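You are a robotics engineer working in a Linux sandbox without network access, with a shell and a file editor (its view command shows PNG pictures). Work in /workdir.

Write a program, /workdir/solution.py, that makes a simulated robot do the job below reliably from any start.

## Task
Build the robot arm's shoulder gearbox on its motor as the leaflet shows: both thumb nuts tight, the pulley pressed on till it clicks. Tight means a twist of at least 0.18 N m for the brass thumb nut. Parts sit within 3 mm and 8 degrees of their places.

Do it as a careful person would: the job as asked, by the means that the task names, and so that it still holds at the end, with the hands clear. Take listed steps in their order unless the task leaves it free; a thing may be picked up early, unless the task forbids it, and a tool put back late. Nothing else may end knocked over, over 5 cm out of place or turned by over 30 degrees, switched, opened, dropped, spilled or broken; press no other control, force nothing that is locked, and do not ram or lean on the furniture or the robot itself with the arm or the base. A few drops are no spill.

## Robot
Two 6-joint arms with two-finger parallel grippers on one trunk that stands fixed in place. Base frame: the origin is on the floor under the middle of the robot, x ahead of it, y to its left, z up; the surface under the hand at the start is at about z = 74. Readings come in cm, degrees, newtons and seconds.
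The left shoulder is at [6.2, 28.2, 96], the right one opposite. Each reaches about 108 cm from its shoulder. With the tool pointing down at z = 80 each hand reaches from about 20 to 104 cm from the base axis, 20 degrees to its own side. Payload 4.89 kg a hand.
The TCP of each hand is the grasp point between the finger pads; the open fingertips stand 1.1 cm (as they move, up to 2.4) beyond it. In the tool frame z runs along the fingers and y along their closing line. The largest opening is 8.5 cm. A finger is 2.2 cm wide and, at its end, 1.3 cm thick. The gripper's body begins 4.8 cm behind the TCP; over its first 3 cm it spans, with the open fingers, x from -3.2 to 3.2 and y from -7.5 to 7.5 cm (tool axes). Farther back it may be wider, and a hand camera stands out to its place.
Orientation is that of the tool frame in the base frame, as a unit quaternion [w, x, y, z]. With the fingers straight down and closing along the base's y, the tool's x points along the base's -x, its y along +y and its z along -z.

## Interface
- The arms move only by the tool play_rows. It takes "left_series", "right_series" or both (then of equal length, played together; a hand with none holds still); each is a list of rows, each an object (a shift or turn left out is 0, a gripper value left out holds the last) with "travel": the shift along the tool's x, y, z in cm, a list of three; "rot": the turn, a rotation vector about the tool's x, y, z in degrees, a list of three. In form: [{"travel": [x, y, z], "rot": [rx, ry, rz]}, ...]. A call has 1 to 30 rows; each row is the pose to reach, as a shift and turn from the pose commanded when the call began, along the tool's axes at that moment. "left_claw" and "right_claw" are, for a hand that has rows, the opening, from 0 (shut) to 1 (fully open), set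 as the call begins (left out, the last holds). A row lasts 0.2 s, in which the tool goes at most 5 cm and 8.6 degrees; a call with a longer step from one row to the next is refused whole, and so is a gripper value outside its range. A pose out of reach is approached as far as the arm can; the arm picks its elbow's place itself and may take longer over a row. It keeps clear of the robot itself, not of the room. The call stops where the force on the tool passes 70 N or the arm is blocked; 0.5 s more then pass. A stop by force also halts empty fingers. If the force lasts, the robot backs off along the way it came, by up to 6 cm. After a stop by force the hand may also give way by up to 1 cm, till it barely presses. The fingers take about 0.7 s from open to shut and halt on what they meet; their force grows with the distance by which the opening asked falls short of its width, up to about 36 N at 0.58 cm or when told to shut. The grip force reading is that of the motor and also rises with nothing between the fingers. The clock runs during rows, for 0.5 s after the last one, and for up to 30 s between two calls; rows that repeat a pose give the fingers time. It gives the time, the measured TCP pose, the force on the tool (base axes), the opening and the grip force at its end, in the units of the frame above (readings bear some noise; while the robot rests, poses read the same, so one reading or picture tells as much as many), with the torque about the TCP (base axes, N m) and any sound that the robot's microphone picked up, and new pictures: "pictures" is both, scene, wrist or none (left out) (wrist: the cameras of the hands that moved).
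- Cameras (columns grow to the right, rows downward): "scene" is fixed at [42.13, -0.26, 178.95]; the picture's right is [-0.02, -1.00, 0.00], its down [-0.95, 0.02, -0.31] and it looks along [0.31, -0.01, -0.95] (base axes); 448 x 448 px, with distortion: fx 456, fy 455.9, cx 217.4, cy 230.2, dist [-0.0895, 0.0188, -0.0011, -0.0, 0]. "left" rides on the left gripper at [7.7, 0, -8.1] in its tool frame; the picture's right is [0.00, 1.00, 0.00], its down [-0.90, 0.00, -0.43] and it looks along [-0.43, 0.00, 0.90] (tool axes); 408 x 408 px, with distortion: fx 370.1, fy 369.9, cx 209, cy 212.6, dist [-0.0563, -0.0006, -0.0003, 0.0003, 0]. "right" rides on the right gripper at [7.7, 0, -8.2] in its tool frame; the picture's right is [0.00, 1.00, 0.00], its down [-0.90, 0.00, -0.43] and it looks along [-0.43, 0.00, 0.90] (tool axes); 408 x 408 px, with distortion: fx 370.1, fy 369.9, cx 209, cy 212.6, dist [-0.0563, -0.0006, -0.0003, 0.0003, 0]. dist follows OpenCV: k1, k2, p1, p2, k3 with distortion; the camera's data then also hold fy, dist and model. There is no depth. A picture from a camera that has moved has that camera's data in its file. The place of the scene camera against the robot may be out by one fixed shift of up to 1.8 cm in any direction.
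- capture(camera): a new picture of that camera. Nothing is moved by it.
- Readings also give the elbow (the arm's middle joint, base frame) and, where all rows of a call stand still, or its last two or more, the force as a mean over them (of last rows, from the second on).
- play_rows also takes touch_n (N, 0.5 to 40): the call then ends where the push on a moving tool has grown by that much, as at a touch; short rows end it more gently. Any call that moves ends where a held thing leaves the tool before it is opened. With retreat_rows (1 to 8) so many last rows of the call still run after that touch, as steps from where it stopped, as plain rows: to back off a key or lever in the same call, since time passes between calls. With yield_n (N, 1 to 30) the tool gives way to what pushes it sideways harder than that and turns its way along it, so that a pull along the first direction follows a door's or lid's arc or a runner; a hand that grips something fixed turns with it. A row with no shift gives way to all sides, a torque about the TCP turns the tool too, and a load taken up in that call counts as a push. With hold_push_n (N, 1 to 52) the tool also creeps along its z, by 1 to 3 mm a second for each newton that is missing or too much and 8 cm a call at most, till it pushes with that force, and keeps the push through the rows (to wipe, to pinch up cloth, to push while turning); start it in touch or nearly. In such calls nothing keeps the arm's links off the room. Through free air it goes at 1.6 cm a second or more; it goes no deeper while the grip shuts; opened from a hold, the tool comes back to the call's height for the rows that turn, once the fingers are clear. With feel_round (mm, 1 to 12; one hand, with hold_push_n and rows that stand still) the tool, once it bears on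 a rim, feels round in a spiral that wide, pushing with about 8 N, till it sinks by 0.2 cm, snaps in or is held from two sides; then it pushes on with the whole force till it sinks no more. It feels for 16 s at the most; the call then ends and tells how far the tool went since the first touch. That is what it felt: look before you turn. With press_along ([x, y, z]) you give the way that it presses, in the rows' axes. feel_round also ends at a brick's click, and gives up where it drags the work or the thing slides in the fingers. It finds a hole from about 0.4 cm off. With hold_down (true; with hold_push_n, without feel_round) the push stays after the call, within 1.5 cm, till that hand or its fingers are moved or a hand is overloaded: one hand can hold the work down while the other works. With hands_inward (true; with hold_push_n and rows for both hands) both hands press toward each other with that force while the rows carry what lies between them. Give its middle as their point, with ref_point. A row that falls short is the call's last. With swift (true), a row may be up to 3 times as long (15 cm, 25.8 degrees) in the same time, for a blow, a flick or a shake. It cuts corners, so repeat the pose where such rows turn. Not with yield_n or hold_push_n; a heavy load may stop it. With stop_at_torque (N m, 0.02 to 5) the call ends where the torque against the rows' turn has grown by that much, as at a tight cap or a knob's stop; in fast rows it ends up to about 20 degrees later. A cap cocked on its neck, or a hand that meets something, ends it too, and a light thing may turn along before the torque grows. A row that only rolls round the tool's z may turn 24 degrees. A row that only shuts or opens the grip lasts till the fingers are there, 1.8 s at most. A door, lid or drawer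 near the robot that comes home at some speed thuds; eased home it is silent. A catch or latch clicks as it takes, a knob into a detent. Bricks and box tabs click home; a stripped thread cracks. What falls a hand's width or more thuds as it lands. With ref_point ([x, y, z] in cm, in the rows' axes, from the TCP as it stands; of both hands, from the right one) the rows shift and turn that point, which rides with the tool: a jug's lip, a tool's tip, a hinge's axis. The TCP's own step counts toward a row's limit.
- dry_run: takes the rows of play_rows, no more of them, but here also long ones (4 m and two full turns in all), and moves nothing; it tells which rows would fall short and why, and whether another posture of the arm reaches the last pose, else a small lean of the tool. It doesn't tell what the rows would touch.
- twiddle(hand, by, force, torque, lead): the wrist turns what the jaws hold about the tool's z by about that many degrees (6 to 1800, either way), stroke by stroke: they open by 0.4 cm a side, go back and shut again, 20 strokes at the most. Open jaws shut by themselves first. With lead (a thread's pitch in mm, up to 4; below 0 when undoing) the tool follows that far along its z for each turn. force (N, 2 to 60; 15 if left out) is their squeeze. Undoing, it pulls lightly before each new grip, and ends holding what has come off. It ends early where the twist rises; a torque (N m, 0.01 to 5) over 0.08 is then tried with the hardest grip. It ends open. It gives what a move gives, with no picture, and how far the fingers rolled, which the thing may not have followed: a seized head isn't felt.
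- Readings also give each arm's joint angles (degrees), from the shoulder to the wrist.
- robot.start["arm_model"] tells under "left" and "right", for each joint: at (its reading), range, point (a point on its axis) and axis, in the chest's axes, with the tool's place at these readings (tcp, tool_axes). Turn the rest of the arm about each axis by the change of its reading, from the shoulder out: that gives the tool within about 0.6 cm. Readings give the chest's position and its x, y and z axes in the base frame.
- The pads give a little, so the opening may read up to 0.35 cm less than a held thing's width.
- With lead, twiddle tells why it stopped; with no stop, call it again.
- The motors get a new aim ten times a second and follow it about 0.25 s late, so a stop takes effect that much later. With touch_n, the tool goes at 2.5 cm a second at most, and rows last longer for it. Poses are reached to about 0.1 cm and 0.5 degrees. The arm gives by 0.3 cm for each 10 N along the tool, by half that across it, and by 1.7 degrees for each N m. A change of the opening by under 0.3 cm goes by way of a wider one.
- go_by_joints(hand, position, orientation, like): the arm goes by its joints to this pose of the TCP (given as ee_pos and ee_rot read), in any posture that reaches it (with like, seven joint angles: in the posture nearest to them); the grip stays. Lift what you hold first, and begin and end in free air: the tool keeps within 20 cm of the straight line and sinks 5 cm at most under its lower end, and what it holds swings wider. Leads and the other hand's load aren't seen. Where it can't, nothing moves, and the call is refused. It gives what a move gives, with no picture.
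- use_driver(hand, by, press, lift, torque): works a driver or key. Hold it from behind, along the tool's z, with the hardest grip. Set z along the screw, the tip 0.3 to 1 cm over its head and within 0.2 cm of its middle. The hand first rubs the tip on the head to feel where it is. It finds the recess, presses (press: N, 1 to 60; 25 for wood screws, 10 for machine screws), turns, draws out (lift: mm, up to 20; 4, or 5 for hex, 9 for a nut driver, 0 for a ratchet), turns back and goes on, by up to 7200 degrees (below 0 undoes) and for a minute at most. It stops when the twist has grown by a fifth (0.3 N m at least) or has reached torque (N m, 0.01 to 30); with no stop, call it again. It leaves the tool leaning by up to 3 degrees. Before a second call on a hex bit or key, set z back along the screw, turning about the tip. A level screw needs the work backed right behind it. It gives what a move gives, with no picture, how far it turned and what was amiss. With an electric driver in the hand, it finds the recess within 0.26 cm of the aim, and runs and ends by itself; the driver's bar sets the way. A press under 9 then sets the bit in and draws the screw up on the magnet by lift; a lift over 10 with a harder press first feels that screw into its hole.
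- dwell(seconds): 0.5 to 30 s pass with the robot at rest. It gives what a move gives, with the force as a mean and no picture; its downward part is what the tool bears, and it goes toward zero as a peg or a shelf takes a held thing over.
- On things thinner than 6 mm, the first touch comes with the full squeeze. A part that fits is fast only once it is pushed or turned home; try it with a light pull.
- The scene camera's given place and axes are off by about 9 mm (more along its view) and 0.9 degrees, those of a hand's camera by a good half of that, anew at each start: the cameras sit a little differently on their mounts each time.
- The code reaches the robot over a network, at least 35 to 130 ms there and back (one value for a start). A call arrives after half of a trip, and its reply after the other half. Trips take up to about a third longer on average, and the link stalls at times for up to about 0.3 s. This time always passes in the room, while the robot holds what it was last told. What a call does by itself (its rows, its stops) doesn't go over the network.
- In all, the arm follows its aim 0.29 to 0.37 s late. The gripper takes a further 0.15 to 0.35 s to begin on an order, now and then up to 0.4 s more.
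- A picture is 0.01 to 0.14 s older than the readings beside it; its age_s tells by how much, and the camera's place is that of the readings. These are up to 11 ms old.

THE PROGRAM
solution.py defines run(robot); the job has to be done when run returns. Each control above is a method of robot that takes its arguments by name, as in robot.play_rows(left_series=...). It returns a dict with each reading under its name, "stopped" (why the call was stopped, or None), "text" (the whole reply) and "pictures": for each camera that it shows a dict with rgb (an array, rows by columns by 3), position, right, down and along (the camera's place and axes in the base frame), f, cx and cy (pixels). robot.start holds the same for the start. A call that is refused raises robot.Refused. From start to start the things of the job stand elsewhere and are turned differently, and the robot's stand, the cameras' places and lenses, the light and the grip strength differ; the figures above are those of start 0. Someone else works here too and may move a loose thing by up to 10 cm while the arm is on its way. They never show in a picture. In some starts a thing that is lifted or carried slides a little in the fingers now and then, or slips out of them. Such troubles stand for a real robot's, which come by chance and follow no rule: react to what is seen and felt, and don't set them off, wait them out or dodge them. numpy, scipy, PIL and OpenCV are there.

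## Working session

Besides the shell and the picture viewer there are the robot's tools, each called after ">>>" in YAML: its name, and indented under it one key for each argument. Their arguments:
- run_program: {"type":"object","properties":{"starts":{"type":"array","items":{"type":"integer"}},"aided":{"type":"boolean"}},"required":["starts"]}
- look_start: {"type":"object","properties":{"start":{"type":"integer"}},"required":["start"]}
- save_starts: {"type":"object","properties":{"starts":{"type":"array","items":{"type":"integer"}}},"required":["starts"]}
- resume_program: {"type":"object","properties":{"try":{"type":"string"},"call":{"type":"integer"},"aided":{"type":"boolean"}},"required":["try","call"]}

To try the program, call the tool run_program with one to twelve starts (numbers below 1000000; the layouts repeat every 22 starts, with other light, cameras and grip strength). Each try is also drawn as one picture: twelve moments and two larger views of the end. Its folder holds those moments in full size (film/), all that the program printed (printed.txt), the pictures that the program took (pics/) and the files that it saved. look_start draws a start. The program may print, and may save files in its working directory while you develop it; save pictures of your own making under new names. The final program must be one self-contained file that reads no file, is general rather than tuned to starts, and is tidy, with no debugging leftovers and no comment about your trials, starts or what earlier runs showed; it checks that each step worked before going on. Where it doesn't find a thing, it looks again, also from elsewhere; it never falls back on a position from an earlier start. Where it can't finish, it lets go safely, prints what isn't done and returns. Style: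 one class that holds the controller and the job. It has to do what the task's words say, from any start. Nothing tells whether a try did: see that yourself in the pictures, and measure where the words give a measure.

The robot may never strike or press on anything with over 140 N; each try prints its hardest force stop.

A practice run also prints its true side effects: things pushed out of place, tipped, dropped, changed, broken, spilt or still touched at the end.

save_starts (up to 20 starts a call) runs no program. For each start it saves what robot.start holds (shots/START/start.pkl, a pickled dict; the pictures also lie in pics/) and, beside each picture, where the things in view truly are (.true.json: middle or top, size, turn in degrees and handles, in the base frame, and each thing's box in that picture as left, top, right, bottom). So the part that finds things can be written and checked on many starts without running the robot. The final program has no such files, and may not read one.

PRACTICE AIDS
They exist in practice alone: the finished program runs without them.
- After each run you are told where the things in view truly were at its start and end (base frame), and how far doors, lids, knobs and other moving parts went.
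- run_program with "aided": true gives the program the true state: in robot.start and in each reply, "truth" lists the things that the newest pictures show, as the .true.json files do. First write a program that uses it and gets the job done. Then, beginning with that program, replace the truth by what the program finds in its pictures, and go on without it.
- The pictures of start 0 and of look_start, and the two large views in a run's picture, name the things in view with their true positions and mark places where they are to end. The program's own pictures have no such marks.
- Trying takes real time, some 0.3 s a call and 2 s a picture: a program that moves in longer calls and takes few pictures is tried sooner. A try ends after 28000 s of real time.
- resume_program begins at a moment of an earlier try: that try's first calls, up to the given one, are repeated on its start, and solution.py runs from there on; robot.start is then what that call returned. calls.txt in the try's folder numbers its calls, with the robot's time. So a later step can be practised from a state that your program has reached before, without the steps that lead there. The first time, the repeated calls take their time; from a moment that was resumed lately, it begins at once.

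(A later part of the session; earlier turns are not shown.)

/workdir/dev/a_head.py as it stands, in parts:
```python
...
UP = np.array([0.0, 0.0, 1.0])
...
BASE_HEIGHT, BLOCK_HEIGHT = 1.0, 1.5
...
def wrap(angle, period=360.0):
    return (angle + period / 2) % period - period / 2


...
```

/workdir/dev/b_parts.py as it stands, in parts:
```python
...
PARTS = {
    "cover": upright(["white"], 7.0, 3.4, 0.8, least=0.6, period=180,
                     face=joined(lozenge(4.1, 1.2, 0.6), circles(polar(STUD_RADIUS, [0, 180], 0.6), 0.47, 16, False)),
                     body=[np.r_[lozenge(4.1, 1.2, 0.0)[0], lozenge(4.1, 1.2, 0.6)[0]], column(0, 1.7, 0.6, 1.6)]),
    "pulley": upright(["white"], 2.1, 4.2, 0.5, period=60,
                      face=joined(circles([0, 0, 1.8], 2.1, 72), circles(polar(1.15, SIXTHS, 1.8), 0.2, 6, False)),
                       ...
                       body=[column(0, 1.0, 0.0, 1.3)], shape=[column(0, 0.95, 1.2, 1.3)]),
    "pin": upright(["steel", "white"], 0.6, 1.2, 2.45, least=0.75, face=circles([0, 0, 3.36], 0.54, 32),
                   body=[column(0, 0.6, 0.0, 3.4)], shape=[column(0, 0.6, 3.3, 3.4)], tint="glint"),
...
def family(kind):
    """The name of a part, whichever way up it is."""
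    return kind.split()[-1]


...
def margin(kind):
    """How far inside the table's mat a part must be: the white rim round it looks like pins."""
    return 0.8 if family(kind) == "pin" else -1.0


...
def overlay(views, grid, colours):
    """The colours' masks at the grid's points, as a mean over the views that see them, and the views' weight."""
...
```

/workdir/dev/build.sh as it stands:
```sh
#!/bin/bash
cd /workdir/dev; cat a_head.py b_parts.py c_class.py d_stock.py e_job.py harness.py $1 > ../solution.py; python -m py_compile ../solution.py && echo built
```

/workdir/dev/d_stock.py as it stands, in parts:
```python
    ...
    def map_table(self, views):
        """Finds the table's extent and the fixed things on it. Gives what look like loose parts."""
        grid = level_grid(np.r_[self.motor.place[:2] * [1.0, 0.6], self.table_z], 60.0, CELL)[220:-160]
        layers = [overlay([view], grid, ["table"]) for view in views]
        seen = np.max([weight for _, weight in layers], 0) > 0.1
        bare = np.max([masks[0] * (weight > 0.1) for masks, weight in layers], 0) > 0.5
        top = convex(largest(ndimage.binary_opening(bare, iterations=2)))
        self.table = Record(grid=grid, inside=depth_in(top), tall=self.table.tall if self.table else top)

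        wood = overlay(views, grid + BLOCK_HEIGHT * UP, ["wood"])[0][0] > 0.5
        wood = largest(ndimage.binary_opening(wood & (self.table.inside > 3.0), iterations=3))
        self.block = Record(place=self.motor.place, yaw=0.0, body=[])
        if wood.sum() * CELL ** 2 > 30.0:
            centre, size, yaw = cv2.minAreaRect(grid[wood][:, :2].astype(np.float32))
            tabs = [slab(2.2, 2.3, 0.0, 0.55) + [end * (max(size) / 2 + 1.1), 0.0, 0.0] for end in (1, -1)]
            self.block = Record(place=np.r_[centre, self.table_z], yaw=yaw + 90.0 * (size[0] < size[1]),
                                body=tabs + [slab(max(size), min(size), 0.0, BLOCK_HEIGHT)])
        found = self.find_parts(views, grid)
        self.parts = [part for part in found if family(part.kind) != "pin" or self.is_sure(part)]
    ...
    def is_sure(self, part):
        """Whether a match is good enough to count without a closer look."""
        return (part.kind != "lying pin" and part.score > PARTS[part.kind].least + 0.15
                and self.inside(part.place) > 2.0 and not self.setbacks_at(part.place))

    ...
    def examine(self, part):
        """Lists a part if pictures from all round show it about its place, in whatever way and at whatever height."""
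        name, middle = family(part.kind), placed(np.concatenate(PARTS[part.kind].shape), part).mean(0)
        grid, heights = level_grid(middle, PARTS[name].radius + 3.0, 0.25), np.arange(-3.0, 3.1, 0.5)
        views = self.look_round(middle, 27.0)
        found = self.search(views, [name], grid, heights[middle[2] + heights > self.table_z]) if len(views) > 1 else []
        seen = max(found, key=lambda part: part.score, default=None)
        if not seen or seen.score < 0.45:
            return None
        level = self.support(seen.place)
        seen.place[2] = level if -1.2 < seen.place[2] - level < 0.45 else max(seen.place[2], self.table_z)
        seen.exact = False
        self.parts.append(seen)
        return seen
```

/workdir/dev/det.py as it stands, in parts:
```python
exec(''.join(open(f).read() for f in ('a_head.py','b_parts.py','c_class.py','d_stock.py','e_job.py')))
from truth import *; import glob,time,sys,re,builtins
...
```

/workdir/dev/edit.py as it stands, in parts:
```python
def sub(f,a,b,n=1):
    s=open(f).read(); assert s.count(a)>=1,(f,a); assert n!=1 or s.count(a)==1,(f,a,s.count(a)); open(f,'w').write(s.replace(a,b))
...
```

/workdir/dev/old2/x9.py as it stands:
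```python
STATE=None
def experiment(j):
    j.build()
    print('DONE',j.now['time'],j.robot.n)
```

```bash
cd /workdir/dev; cat harness.py x9.py x13.py; cat edit.py digest.py t26.py t27.py t28.py sv.py; sed -n 280,296p c_class.py
```

```text
import pickle, time, builtins, traceback, os, copy
class Spy:
    def __init__(s, robot, n=0):
        s.r=robot; s.start=robot.start; s.n=n; s.Refused=robot.Refused; s.verbose=False
    def __getattr__(s, name):
        f=getattr(s.r,name)
        def call(**k):
            r=f(**k); s.n+=1
            odd={a:b for a,b in k.items() if not a.endswith('_series') and a not in ('pictures','press_along')}
            h='left' if 'left_series' in k or k.get('hand')=='left' else 'right'
            t=r.get('text','')
            if s.verbose or r.get('stopped') or name!='play_rows' or 'hold_push_n' in k or any(w in t for w in ('heard','short')):
                extra=[l for l in t.split('\n') if not l.split(':')[0].strip().startswith(('time','left_','right_','chest','left joints','right joints'))]
                print('   #%d t=%.1f %s %s %s pos=%s F=%s w=%s |'%(s.n,r.get('time',0),name,h[0],odd,r.get(h+'_ee_pos'),r.get(h+'_force'),r.get(h+'_grip_width')),' '.join(extra).replace('the force on the tool changed by as much as was asked; the commanded pose now lies on the row\'s line, as far along as the tool got','TOUCH')[:500])
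            return r
        return call
def setup(robot):
    out=open('out.txt','w')
    def pr(*a):
        builtins.print(*[round(float(x),2) if isinstance(x,(float,np.floating)) else x for x in a],file=out,flush=True)
        if isinstance(a[0],str) and a[0].startswith(('The ','Trouble')): builtins.print(*a)
    globals()['print']=pr
    np.set_printoptions(precision=2,suppress=True,linewidth=200)
    j=GearboxJob(Spy(robot)); look=j.look; log=Record(n=0,f=None)
    def look2(h):
        v=look(h); c=copy.copy(v); c.n=j.robot.n; c.rgb=cv2.imencode('.webp',v.rgb.astype(np.uint8),[cv2.IMWRITE_WEBP_QUALITY,101])[1]; c.clear=None
        c.state=copy.deepcopy(dict(motor=j.motor,mount=j.mount,held=j.held,foot=j.foot() if j.held else None,parts=j.parts,fitted=j.fitted,block=j.block))
        if log.n%120==0: log.f=open('views%02d.pkl'%(log.n//120),'wb')
        log.n+=1; pickle.dump(c,log.f); log.f.flush(); return v
    j.look=look2
    G=globals(); s0=G['sight']; d0=G['find_drive_pins']
    def sight2(view,kind,place,reach):
        s=s0(view,kind,place,reach); print({0.6:'locate2',1.5:'locate',0.7:'in hand',0.8:'inspect'}.get(reach,'sight'),j.robot.n,kind,place,s.place-place,s.yaw,s.score,s.share); return s
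    def d2(*a):
        r=d0(*a); print('drive pins',j.robot.n,*r); return r
    G['sight']=sight2; G['find_drive_pins']=d2
    def wrap_(name,before=None,after=None):
        f=getattr(j,name)
        def g(*a,**k):
            if before: before(*a,**k)
            r=f(*a,**k)
            if after: after(r,*a,**k)
            return r
        setattr(j,name,g)
    wrap_('calibrate',after=lambda r,*a: print('motor',j.motor.place,j.motor.yaw))
    show=lambda P: [(p.kind,(p.place-[0,0,j.table_z]).round(1).tolist(),round(float(getattr(p,'score',0)),2)) for p in P]
    wrap_('map_table',after=lambda r,v: print('survey',j.robot.n,j.missing(),len(j.parts),show([p for p in r if not any(p is q for q in j.parts)])))
    wrap_('search_all',after=lambda r,v: print('search_all',j.robot.n,j.missing(),show(r)))
    wrap_('search',after=lambda r,v,names,g,h: len(g)<100 and len(h)<20 and print('search',j.robot.n,len(v),show(r)))
    wrap_('examine',after=lambda r,p: print('examine',j.robot.n,show([p]),'->',r and show([r]),r and r.yaw))
    wrap_('drag',before=lambda p: print('drag',j.robot.n,show([p])),after=lambda r,p: print('dragged',j.robot.n,show([p])))
    wrap_('put_aside',before=lambda f: print('put_aside',j.robot.n,j.held.kind,j.foot()),after=lambda r,f: print('put down',j.robot.n,show(j.parts[-1:])))
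    wrap_('take_stock',after=lambda r: print('stock',j.robot.n,j.missing(),[(p.kind,p.place[:2].round(1).tolist()) for p in j.parts]))
    wrap_('pick',before=lambda g: print('pick',j.robot.n,j.now['time'],g.part.kind,g.part.place,g.hand,g.rank,j.angles(g.hand,g.position,g.axes),g.room),after=lambda r,g: print('gripped',j.robot.n,j.held.width,j.held.offset))
    wrap_('lower',after=lambda r,p,*a: print('lowered',j.robot.n,j.held.kind,j.foot()-p,j.force(j.held.hand),j.angles(j.held.hand,*j.pose(j.held.hand))))
    wrap_('release',before=lambda: print('release',j.robot.n,j.held.kind,j.foot()))
    wrap_('fit',after=lambda r,k,*a: print('FITTED',k,len(j.fitted),j.now['time']))
    return j
def run(robot):
    j=setup(robot)
    try: experiment(j)
    except Exception: print(traceback.format_exc())
def experiment(j):
    j.run()
    print('DONE',j.now['time'],j.robot.n)
def true_things(j):
    r=j.robot.r.capture(camera='scene'); j.robot.n+=1
    t=r['truth']
    return t['things'] if isinstance(t,dict) else t
PLAN=globals().get('PLAN') or [('nut','way'),('nut','tilt'),('pin','way'),('pin','way'),('rotor','way'),('rotor','tilt'),('bearing','way'),('pulley','tilt'),('pulley','way'),('disc','way'),('cover','way')]
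def experiment(j):
    rng=np.random.default_rng(int(abs(j.now['left_ee_pos'][0]*1000+j.now['right_ee_pos'][2]*77)))
    play=j.play
    j.calibrate(j.find_motor()); j.take_stock()
    seats={'bearing':(j.on_motor(CAM_OFFSET),2.2),'disc':(j.on_motor(CAM_OFFSET),2.2),'rotor':(j.on_motor(z=ROTOR_FOOT),2.3),'cover':(j.on_motor(z=STANDOFF_TOP),4.0),'pulley':(j.on_motor(z=PULLEY_FOOT),1.6)}
    cur=Record(kind=None,others=[])
    def tell(tag):
        T=true_things(j)
        new=[t for t in T if cur.kind in t['name'].split()[-1] and all(np.linalg.norm((np.array(t['centre'])-k.place)[:2])>0.8 for k in cur.others)]
        print('TRUE',tag,j.robot.n,[(t['name'],(np.array(t['centre'])-[0,0,74]).round(1).tolist(),'tilt',t.get('tilt'),'yaw',t.get('yaw'),'rel',((np.array(t['centre'])-j.motor.place)@turn('z',j.motor.yaw))[:2].round(1).tolist()) for t in new]); return new
    for name in ('put_aside','drag'):
        def g(*a,f=getattr(j,name),name=name):
            r=f(*a); tell(name); return r
        setattr(j,name,g)
    for index in rng.permutation(len(PLAN))[:COUNT]:
        kind,mode=PLAN[index]; cur.kind=kind; cur.others=[]
        try:
            seat,above=seats.get(kind) or ((j.on_motor(RING_RADIUS,rng.integers(7)*360/7,PIN_FOOT),2.5) if kind=='pin' else (j.on_motor(STUD_RADIUS,rng.integers(2)*180,COVER_TOP),1.7))
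            fitters=j.fitters(kind,seat); j.fetch(kind,fitters); hand=j.held.hand; w=j.held.width
            cur.others=[p for p in j.parts if family(p.kind)==kind]
            if mode=='way':
                yaw=j.best_turn(seat,np.arange(0,360,10.),0.0) or 0.0
                got=[]; j.play=lambda h,p,*a,**k: got.extend(p)
                j.convey(seat+(above+1.5)*UP,yaw); j.play=play
                left=rng.uniform(1.0,11.0); k=next(i for i,(p,r) in enumerate(got) if np.linalg.norm((p-got[-1][0])[:2])<left)
                j.play(hand,got[:max(k,1)]); foot=j.foot(); j.held=None
                try: j.play(hand,[got[max(k,1)-1]]*3,opening=w+1.5)
                except Mishap as m: print('x',m)
            else:
                spot,yaw=j.free_spot(fitters); j.convey(spot+5*UP,yaw)
                p,r=j.aim[hand]; head=j.bearing_of(hand,p); y0=j.angles(hand,p,r)[0]
                lean=-65.0 if abs(wrap(y0-head))<90 else 65.0
                ax=attitude(y0,lean); pos=spot+5.5*UP-ax@j.held.offset
                while j.room(hand,pos,ax,hand_boxes(w+1.5),j.obstacles())<0.5 and pos[2]<95: pos=pos+0.5*UP
                j.move(hand,np.r_[p[:2],max(p[2],pos[2])+2],r,step=2); j.move(hand,pos+2*UP,ax,step=2); j.move(hand,pos,ax,step=2)
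                foot=j.foot(); j.held=None; j.set_opening(hand,w+1.5)
        except Mishap as m:
            print('x',m); j.play=play; mode='slip'; foot=j.pose(j.working)[0]
            cur.others=[p for p in j.parts if family(p.kind)==kind]
        j.withdraw()
        for h in HANDS: j.park(h)
        print('CASE',j.robot.n,kind,mode); new=tell('dropped'); t0=j.now['time']
        j.parts=[p for p in j.parts if not any(p is q for q in cur.others)]; keep=list(j.fitted); j.fitted+=cur.others
        if not j.held and (not new or new[0]['centre'][2]<70):
            print('RESULT floor',kind); j.fitted=keep+[Record(kind=kind,place=np.zeros(3),yaw=0.0)]; j.parts+=cur.others; 
            if kind in ('pin','nut','bearing'): continue
            break
        ok=False
        for attempt in range(4):
            try:
                j.withdraw()
                if j.held: j.put_aside(fitters)
                else: j.take_stock()
                j.fetch(kind,fitters); tell('held'); print('foot',j.foot()-[0,0,74]); j.put_aside(fitters); ok=True; break
            except Mishap as m: print('Trouble',m)
            except Unfinished as m: print('Trouble!',m); break
        print('RESULT',ok,kind,mode,new and new[0]['tilt'],j.now['time']-t0)
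        j.fitted=keep; j.parts+=cur.others
        if not ok: break
    for h in HANDS: j.park(h)
    print('DONE',j.now['time'],j.robot.n)
COUNT=4
def sub(f,a,b,n=1):
    s=open(f).read(); assert s.count(a)>=1,(f,a); assert n!=1 or s.count(a)==1,(f,a,s.count(a)); open(f,'w').write(s.replace(a,b))
def between(f,a,b,new):
    s=open(f).read(); i=s.index(a); k=s.index(b,i) if b else len(s); open(f,'w').write(s[:i]+new+s[k:])
import sys,re,glob
for f in sorted(glob.glob(sys.argv[1]+'/out.txt'),key=lambda f:int(f.split('start')[1].split('/')[0])):
    print('=====',f)
    for l in open(f):
        l=re.sub(r'\s{2,}',' ',l.rstrip()).replace('the commanded pose is now the measured one','').replace('play_rows ','')
        if len(sys.argv)<3:
            if l.startswith(('locate','gripped','in hand','inspect','release','lowered','drive','motor','pick','FITTED')): continue
            if l.startswith(' #') and (l.endswith(('TOUCH','|')) or 'fingers rolled' in l): continue
        if l.startswith('stock'): l=l[:l.index('[')]+str(l.count('(\''))+(' lying' if 'lying' in l else '')
        print(l[:330])
exec(open('sv.py').read())
if len(sys.argv)>1: exec(open(sys.argv[1]).read())
def one(folder):
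    G=groups(folder); st,j=job_for(folder,G[0][0]); T=true_parts(st); L=[]
    for k in range(3):
        F=[p for p in j.map_table([prep(v) for v in G[k]]) if j.inside(p.place)>margin(p.kind)]
        near=lambda p,kind,c: family(p.kind)==kind and np.linalg.norm((p.place-c)[:2])<1.0
        miss=[(kind,c[:2].tolist(),round(float(j.inside(c)[0]),1)) for kind,c in T if not any(near(p,kind,c) for p in F)]
        weak=[(p.kind,round(float(p.score),2)) for p in F if any(near(p,*t) for t in T) and not j.is_sure(p)]
        false=[(p.kind,p.place[:2].round(1).tolist(),round(float(p.score),2),'SURE'*bool(j.is_sure(p))) for p in F if not any(near(p,*t) for t in T)]
        L.append(f'{st} {k} n={len(T)} MISS {miss} weak {weak} false {len(false)} {[f for f in false if f[3]] or false[:3]}')
    return L
if __name__=='__main__':
    for L in Pool(2).imap(one,FOLD): print('\n'.join(L),flush=True)
exec(open('sv.py').read())
def one(folder):
    G=groups(folder); st,j=job_for(folder,G[4][0]); out=[]
    for v in G[4][:4:2]:
        prep(v); img=np.ascontiguousarray(cv2.resize(v.rgb.astype(np.uint8),None,fx=2,fy=2,interpolation=cv2.INTER_CUBIC))
        for piece in j.block.body:
            h=cv2.convexHull((project(v,placed(piece,j.block))*2+0.5).round().astype(np.int32)); cv2.polylines(img,[h],True,(255,0,0),1)
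        x,y=(project(v,j.block.place)*2).astype(int); out.append(np.pad(img,((260,260),(260,260),(0,0)))[y+20:y+500,x+20:x+500,::-1])
    return out
I=sum([one(f) for f in FOLD if int(f.split('start')[1]) in (3,45,49,53)],[])
cv2.imwrite('/tmp/m.png',np.vstack([np.hstack(I[:4]),np.hstack(I[4:8])]))
exec(open('sv.py').read())
def one(folder):
    G=groups(folder); st,j=job_for(folder,G[4][0]); L=[]
    for k in (0,1,2,4):
        V=[prep(v) for v in G[k]]; grid=level_grid(j.block.place,12.0,CELL)
        W=[overlay(V,grid+h*UP,['wood'])[0][0]>0.5 for h in (1.5,0.0,0.5)]
        for w in (W[0],W[0]&W[1],W[0]&W[2])[:3 if k<4 else 1]:
            w=largest(ndimage.binary_opening(w,iterations=3)); c,s,y=cv2.minAreaRect(grid[w][:,:2].astype(np.float32))
            L.append('%.1fx%.1f@%.1f,%.1f'%(max(s),min(s),*(np.array(c)-j.block.place[:2])))
        L.append('|')
    return f'{st} '+' '.join(L)
if __name__=='__main__':
    for L in Pool(2).imap(one,FOLD): print(L,flush=True)
exec(open('det.py').read())
from multiprocessing import Pool; import os,copy
FOLD=[f for f in sorted(glob.glob('../runs/027_start*')+glob.glob('../runs/028_start*'),key=lambda f:int(f.split('start')[1])) if 'MARKS' in open(f+'/out.txt').read()]
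def groups(folder):
    m=eval(re.search(r'MARKS (.*)',open(folder+'/out.txt').read()).group(1)); V=views(folder)
    return [[v for v in V if a<v.n<=b] for a,b in zip(m,m[1:])]
def true_parts(st):
    out=[]
    for t in truth(st):
        k=next((k for k in NEEDED if k in t['name'].split()[-1]),None)
        if k and not any(np.linalg.norm(np.array(t['centre'])-c)<0.5 for _,c in out): out.append((k,np.array(t['centre'])))
    return out
    def calibrate(self, first):
        """Looks at the motor's holes from many sides, then solves for both camera mounts and the motor."""
        views = []
        for hand in sorted(HANDS, key=lambda h: h != first):
            self.use(hand)
            heading = self.bearing_of(hand, self.motor.place)
            for distance, yaw, lean in ((26, 0, 0), (20, 0, -25), (20, 70, 0), (20, 140, 0), (22, 60, 18),
                                        (17, 0, 10), (20, -70, 0), (20, -140, 0), (22, -60, -18)):
                position, axes = self.facing(hand, self.motor.place, distance, heading + yaw, lean)
                self.travel(hand, position, axes, self.motor.place[2] + 9.0, opening=FULL_OPENING)
                view = self.look(hand)
                contrast, place, yaw = self.match_plate(view, self.motor.place, self.motor.yaw + np.arange(-3, 4), 2.2)
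                if contrast > 0.1:
                    view.holes = project(view, place + polar(RING_RADIUS, yaw + np.arange(7) * 360 / 7))
                    views.append(view)
                    self.adjust(views, 0)
            if sum(view.hand == hand for view in views) < 5:
```

```bash
cd /workdir/dev; mkdir -p old5; cp a_head.py b_parts.py c_class.py d_stock.py e_job.py old5/
grep -h '^inspect' ../runs/02[25]_start*/out.txt | grep ' pin ' | awk '{print $(NF-1)}' | sort -n | awk '{a[NR]=$1} END {print NR; for(i=1;i<=40;i++) printf "%s ",a[i]; print ""; print a[int(NR/4)],a[int(NR/2)]}'
python - <<'E'
from edit import *
sub('b_parts.py','''    """How far inside the table's mat a part must be: the white rim round it looks like pins."""
    return 0.8 if family(kind) == "pin" else -1.0''','''    """How far inside the table's mat a part must be: the white rim round it looks like a lying pin."""
    return 0.8 if kind == "lying pin" else -1.0''')
sub('b_parts.py','0.6, 1.2, 2.45, least=0.75,','0.6, 1.2, 2.45, least=0.8,')
sub('d_stock.py','''        wood = overlay(views, grid + BLOCK_HEIGHT * UP, ["wood"])[0][0] > 0.5
''','''        wood = np.min([overlay(views, grid + z * UP, ["wood"])[0][0] for z in (0.5, BLOCK_HEIGHT)], 0) > 0.5
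''')
sub('d_stock.py','''        seen = max(found, key=lambda part: part.score, default=None)
        if not seen or seen.score < 0.45:
            return None
''','''        seen = max((other for other in found if other.place[2] > self.table_z - 1.2),
                   key=lambda other: other.score, default=None)
        if not seen or seen.score < 0.45:
            return None
        if seen.kind == part.kind and PARTS[part.kind].tilt == 90:
            # Lying, it looks alike from both ends, so the way that it was known to point holds.
            seen.yaw = part.yaw + wrap(seen.yaw - part.yaw, 180.0)
''')
sub('d_stock.py','''return (part.kind != "lying pin" and part.score > PARTS[part.kind].least + 0.15''','''return (part.kind != "lying pin" and part.score > min(PARTS[part.kind].least + 0.15, 0.9)''')
E
grep -n "slab(2.2, 2.3" d_stock.py; cat det.py
```

```text
242
0.0 0.0 0.0 0.0 0.0 0.0 0.0 0.0 0.0 0.0 0.0 0.0 0.0 0.0 0.0 0.0 0.0 0.0 0.0 0.0 0.0 0.0 0.0 0.0 0.0 0.0 0.0 0.0 0.0 0.0 0.0 0.0 0.0 0.0 0.0 0.0 0.0 0.0 0.0 0.0 
0.0 1.0
56:            tabs = [slab(2.2, 2.3, 0.0, 0.55) + [end * (max(size) / 2 + 1.1), 0.0, 0.0] for end in (1, -1)]
exec(''.join(open(f).read() for f in ('a_head.py','b_parts.py','c_class.py','d_stock.py','e_job.py')))
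from truth import *; import glob,time,sys,re,builtins
from mont import mont
np.set_printoptions(precision=2,suppress=True,linewidth=200)
def prep(v):
    v.rgb=v.rgb.astype(np.float32); GearboxJob.place_camera(v,v.state['mount'][v.hand]); GearboxJob.mask_fingers(v); return sort_colours(v)
def surveys(folder):
    """groups of 8 survey views"""
    V=views(folder); out=[]; i=0
    d=[np.linalg.norm(GearboxJob and (v.position[2]-74)/v.axes[2,2]) for v in V]
    while i+8<=len(V):
        if i>=18 and all(34<x<38.5 for x in d[i:i+8]) and len({v.hand for v in V[i:i+4]})==1: out.append(V[i:i+8]); i+=8
        else: i+=1
    return out
def job_for(folder,v):
    st=int(folder.split('start')[1].split('/')[0])
    class R: start=pickle.load(open(f'/workdir/shots/{st%22}/start.pkl','rb'))
    j=GearboxJob(R); S=v.state; j.motor=S['motor']; j.mount=S['mount']; j.fitted=S['fitted']; j.block=S['block']; j.table_z=j.motor.place[2]-PLATE_HEIGHT
    return st,j
def crop(v,p,r=45):
    x,y=project(v,p).astype(int)
    if not (0<x<408 and 0<y<408): return None
    return np.pad(v.rgb.astype(np.uint8),((r,r),(r,r),(0,0)))[y:y+2*r,x:x+2*r,::-1]
```

```bash
cd /workdir/dev; grep -h '^inspect' ../runs/025_start*/out.txt | grep ' pin ' | head -5; grep -h '^inspect' ../runs/025_start*/out.txt | grep ' pin ' | awk '{print $(NF-1)}' | sort -n | awk '{a[NR]=$1} END {print NR; for(i=1;i<=30;i++) printf "%s ",a[i]; print ""; print a[int(NR/4)],a[int(NR/2)]}'; OMP_NUM_THREADS=1 python t27.py
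```

```text
inspect 159 pin [81.    6.81 79.37] [ 0.05 -0.02  0.  ] -0.0 1.0 0.62
inspect 187 pin [82.36 12.89 79.37] [0.04 0.03 0.  ] 0.0 1.0 0.75
inspect 215 pin [79.58 12.88 79.37] [-0.01  0.02  0.  ] -0.0 1.0 0.78
inspect 243 pin [83.5   8.02 79.37] [-0.01 -0.01  0.  ] -0.0 1.0 0.94
inspect 260 pin [84.1  10.73 79.37] [ 0.22 -0.14  0.  ] 0.0 0.0 0.38
131
0.0 0.0 0.0 0.0 0.0 0.0 0.0 0.0 0.0 0.0 0.0 0.0 0.0 0.0 0.0 0.0 0.0 0.0 0.0 0.0 0.0 0.0 0.0 0.0 0.0 0.0 0.0 0.0 0.0 0.0 
0.0 1.0
```

View /tmp/m.png

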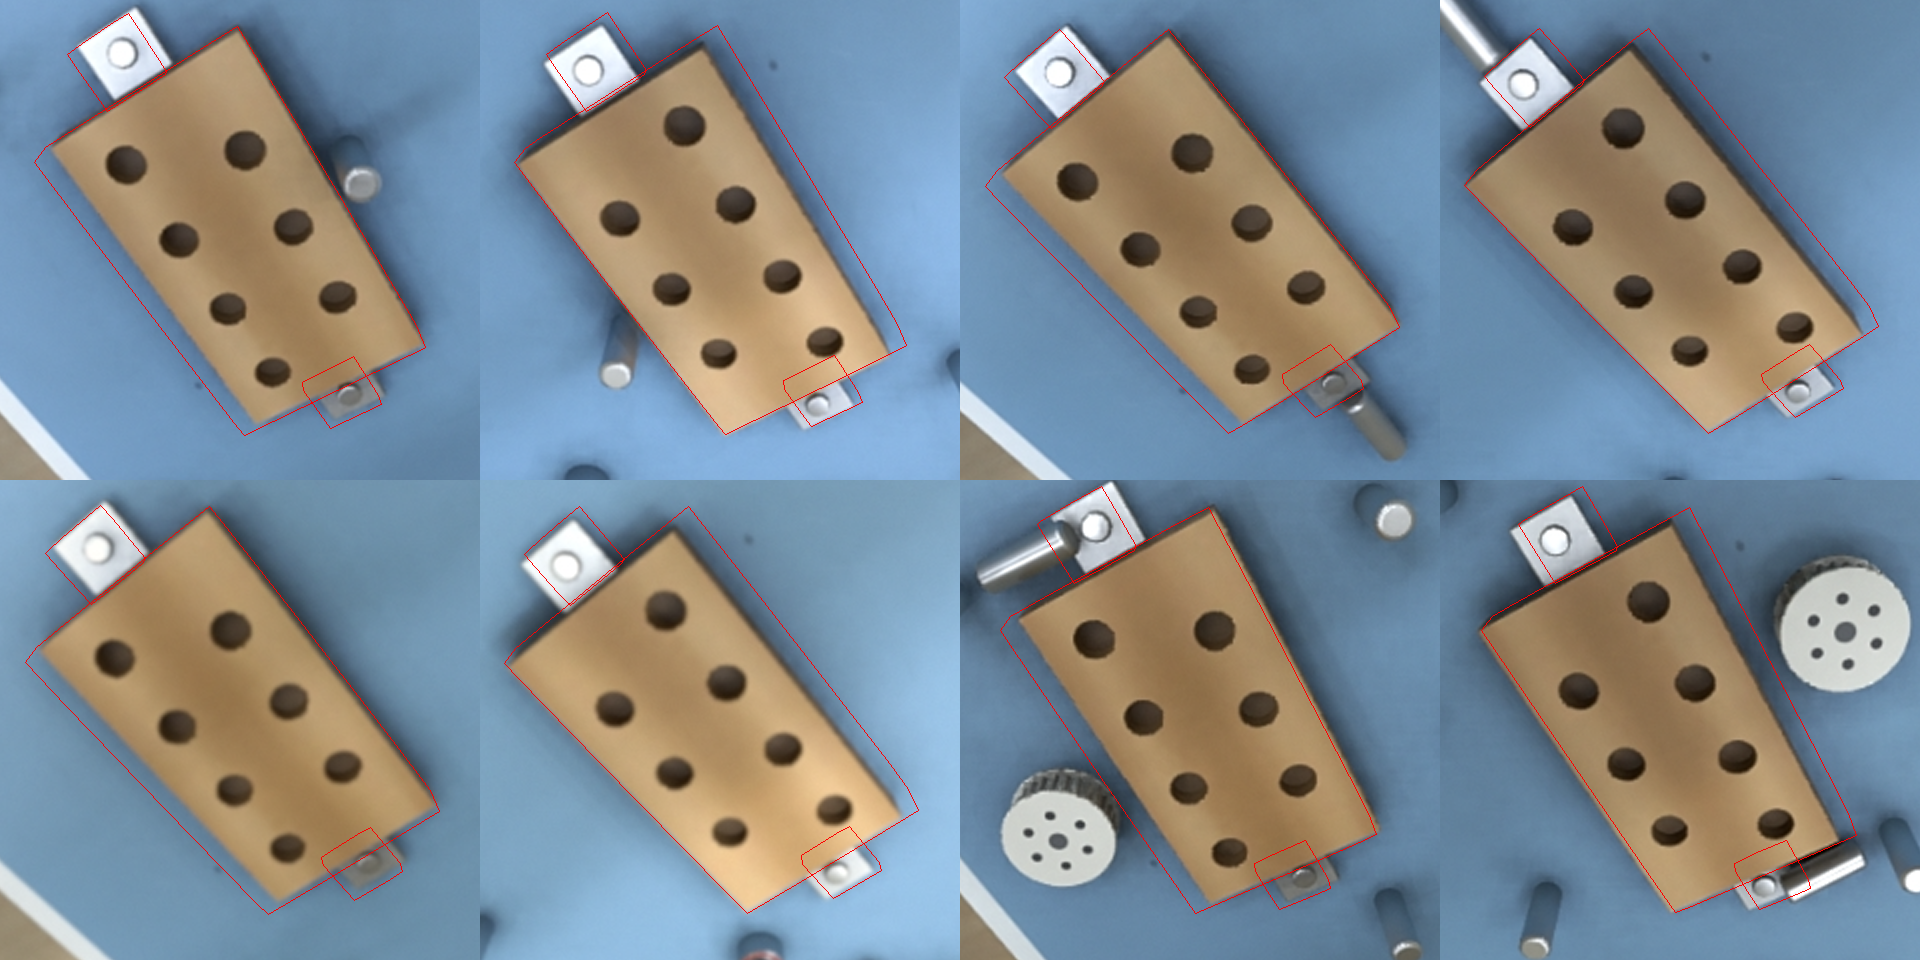

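```bash
cd /workdir/dev; grep -h '^inspect' ../runs/02[25]_start*/out.txt | grep ' pin ' | awk '$(NF-1)>0.1 {print $(NF-1)}' | sort -n | awk '{a[NR]=$1} END {print NR; for(i=1;i<=30;i++) printf "%s ",a[i]; print ""; print a[int(NR/4)],a[int(NR/2)]}'; sed -i 's/st,j=job_for(folder,G\[4\]\[0\]); out=\[\]/st,j=job_for(folder,G[4][0]); out=[]; j.map_table([prep(v) for v in G[0]])/' t27.py; OMP_NUM_THREADS=1 python t27.py
```

```text
143
0.12 0.13 0.18 0.26 0.26 0.31 1.0 1.0 1.0 1.0 1.0 1.0 1.0 1.0 1.0 1.0 1.0 1.0 1.0 1.0 1.0 1.0 1.0 1.0 1.0 1.0 1.0 1.0 1.0 1.0 
1.0 1.0
```

View /tmp/m.png

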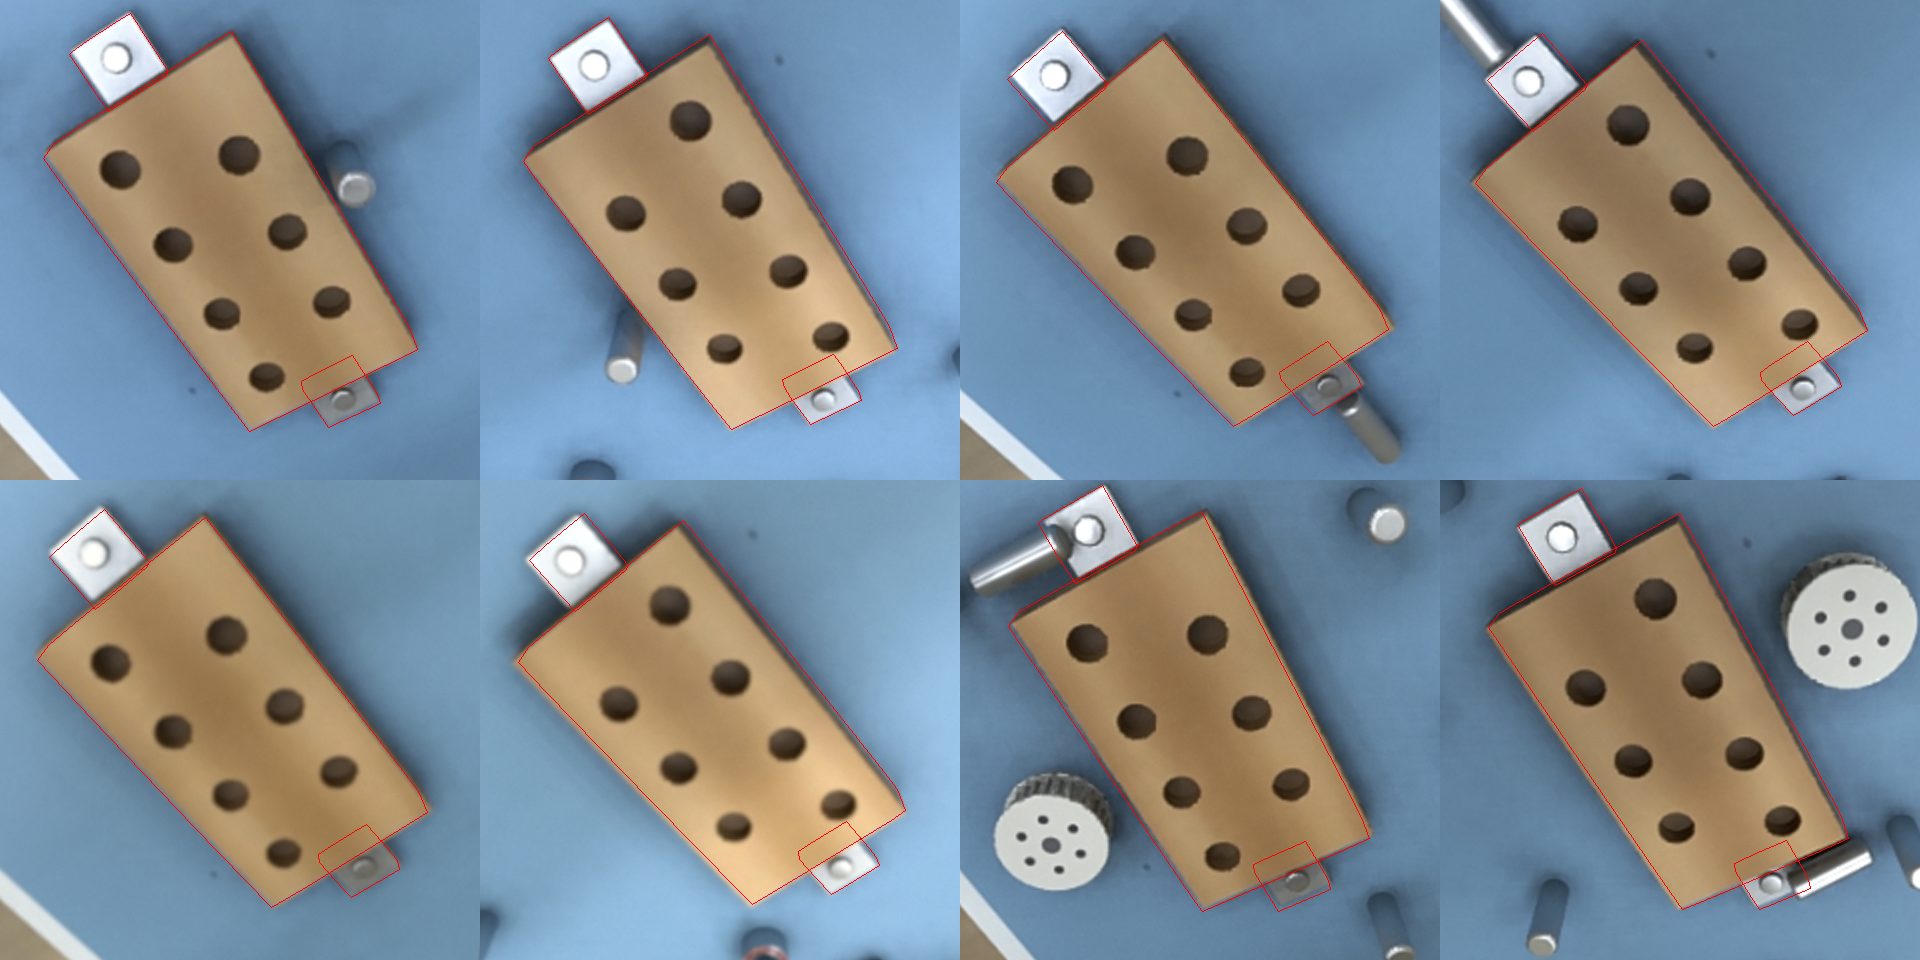

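```bash
cd /workdir/dev; ./build.sh x9.py; df -h /workdir | tail -1; free -m
```

```text
built
/dev/vda        252G  2.9G   79G   4% /
               total        used        free      shared  buff/cache   available
Mem:            3987         343        3280          13         589        3643
Swap:              0           0           0
```

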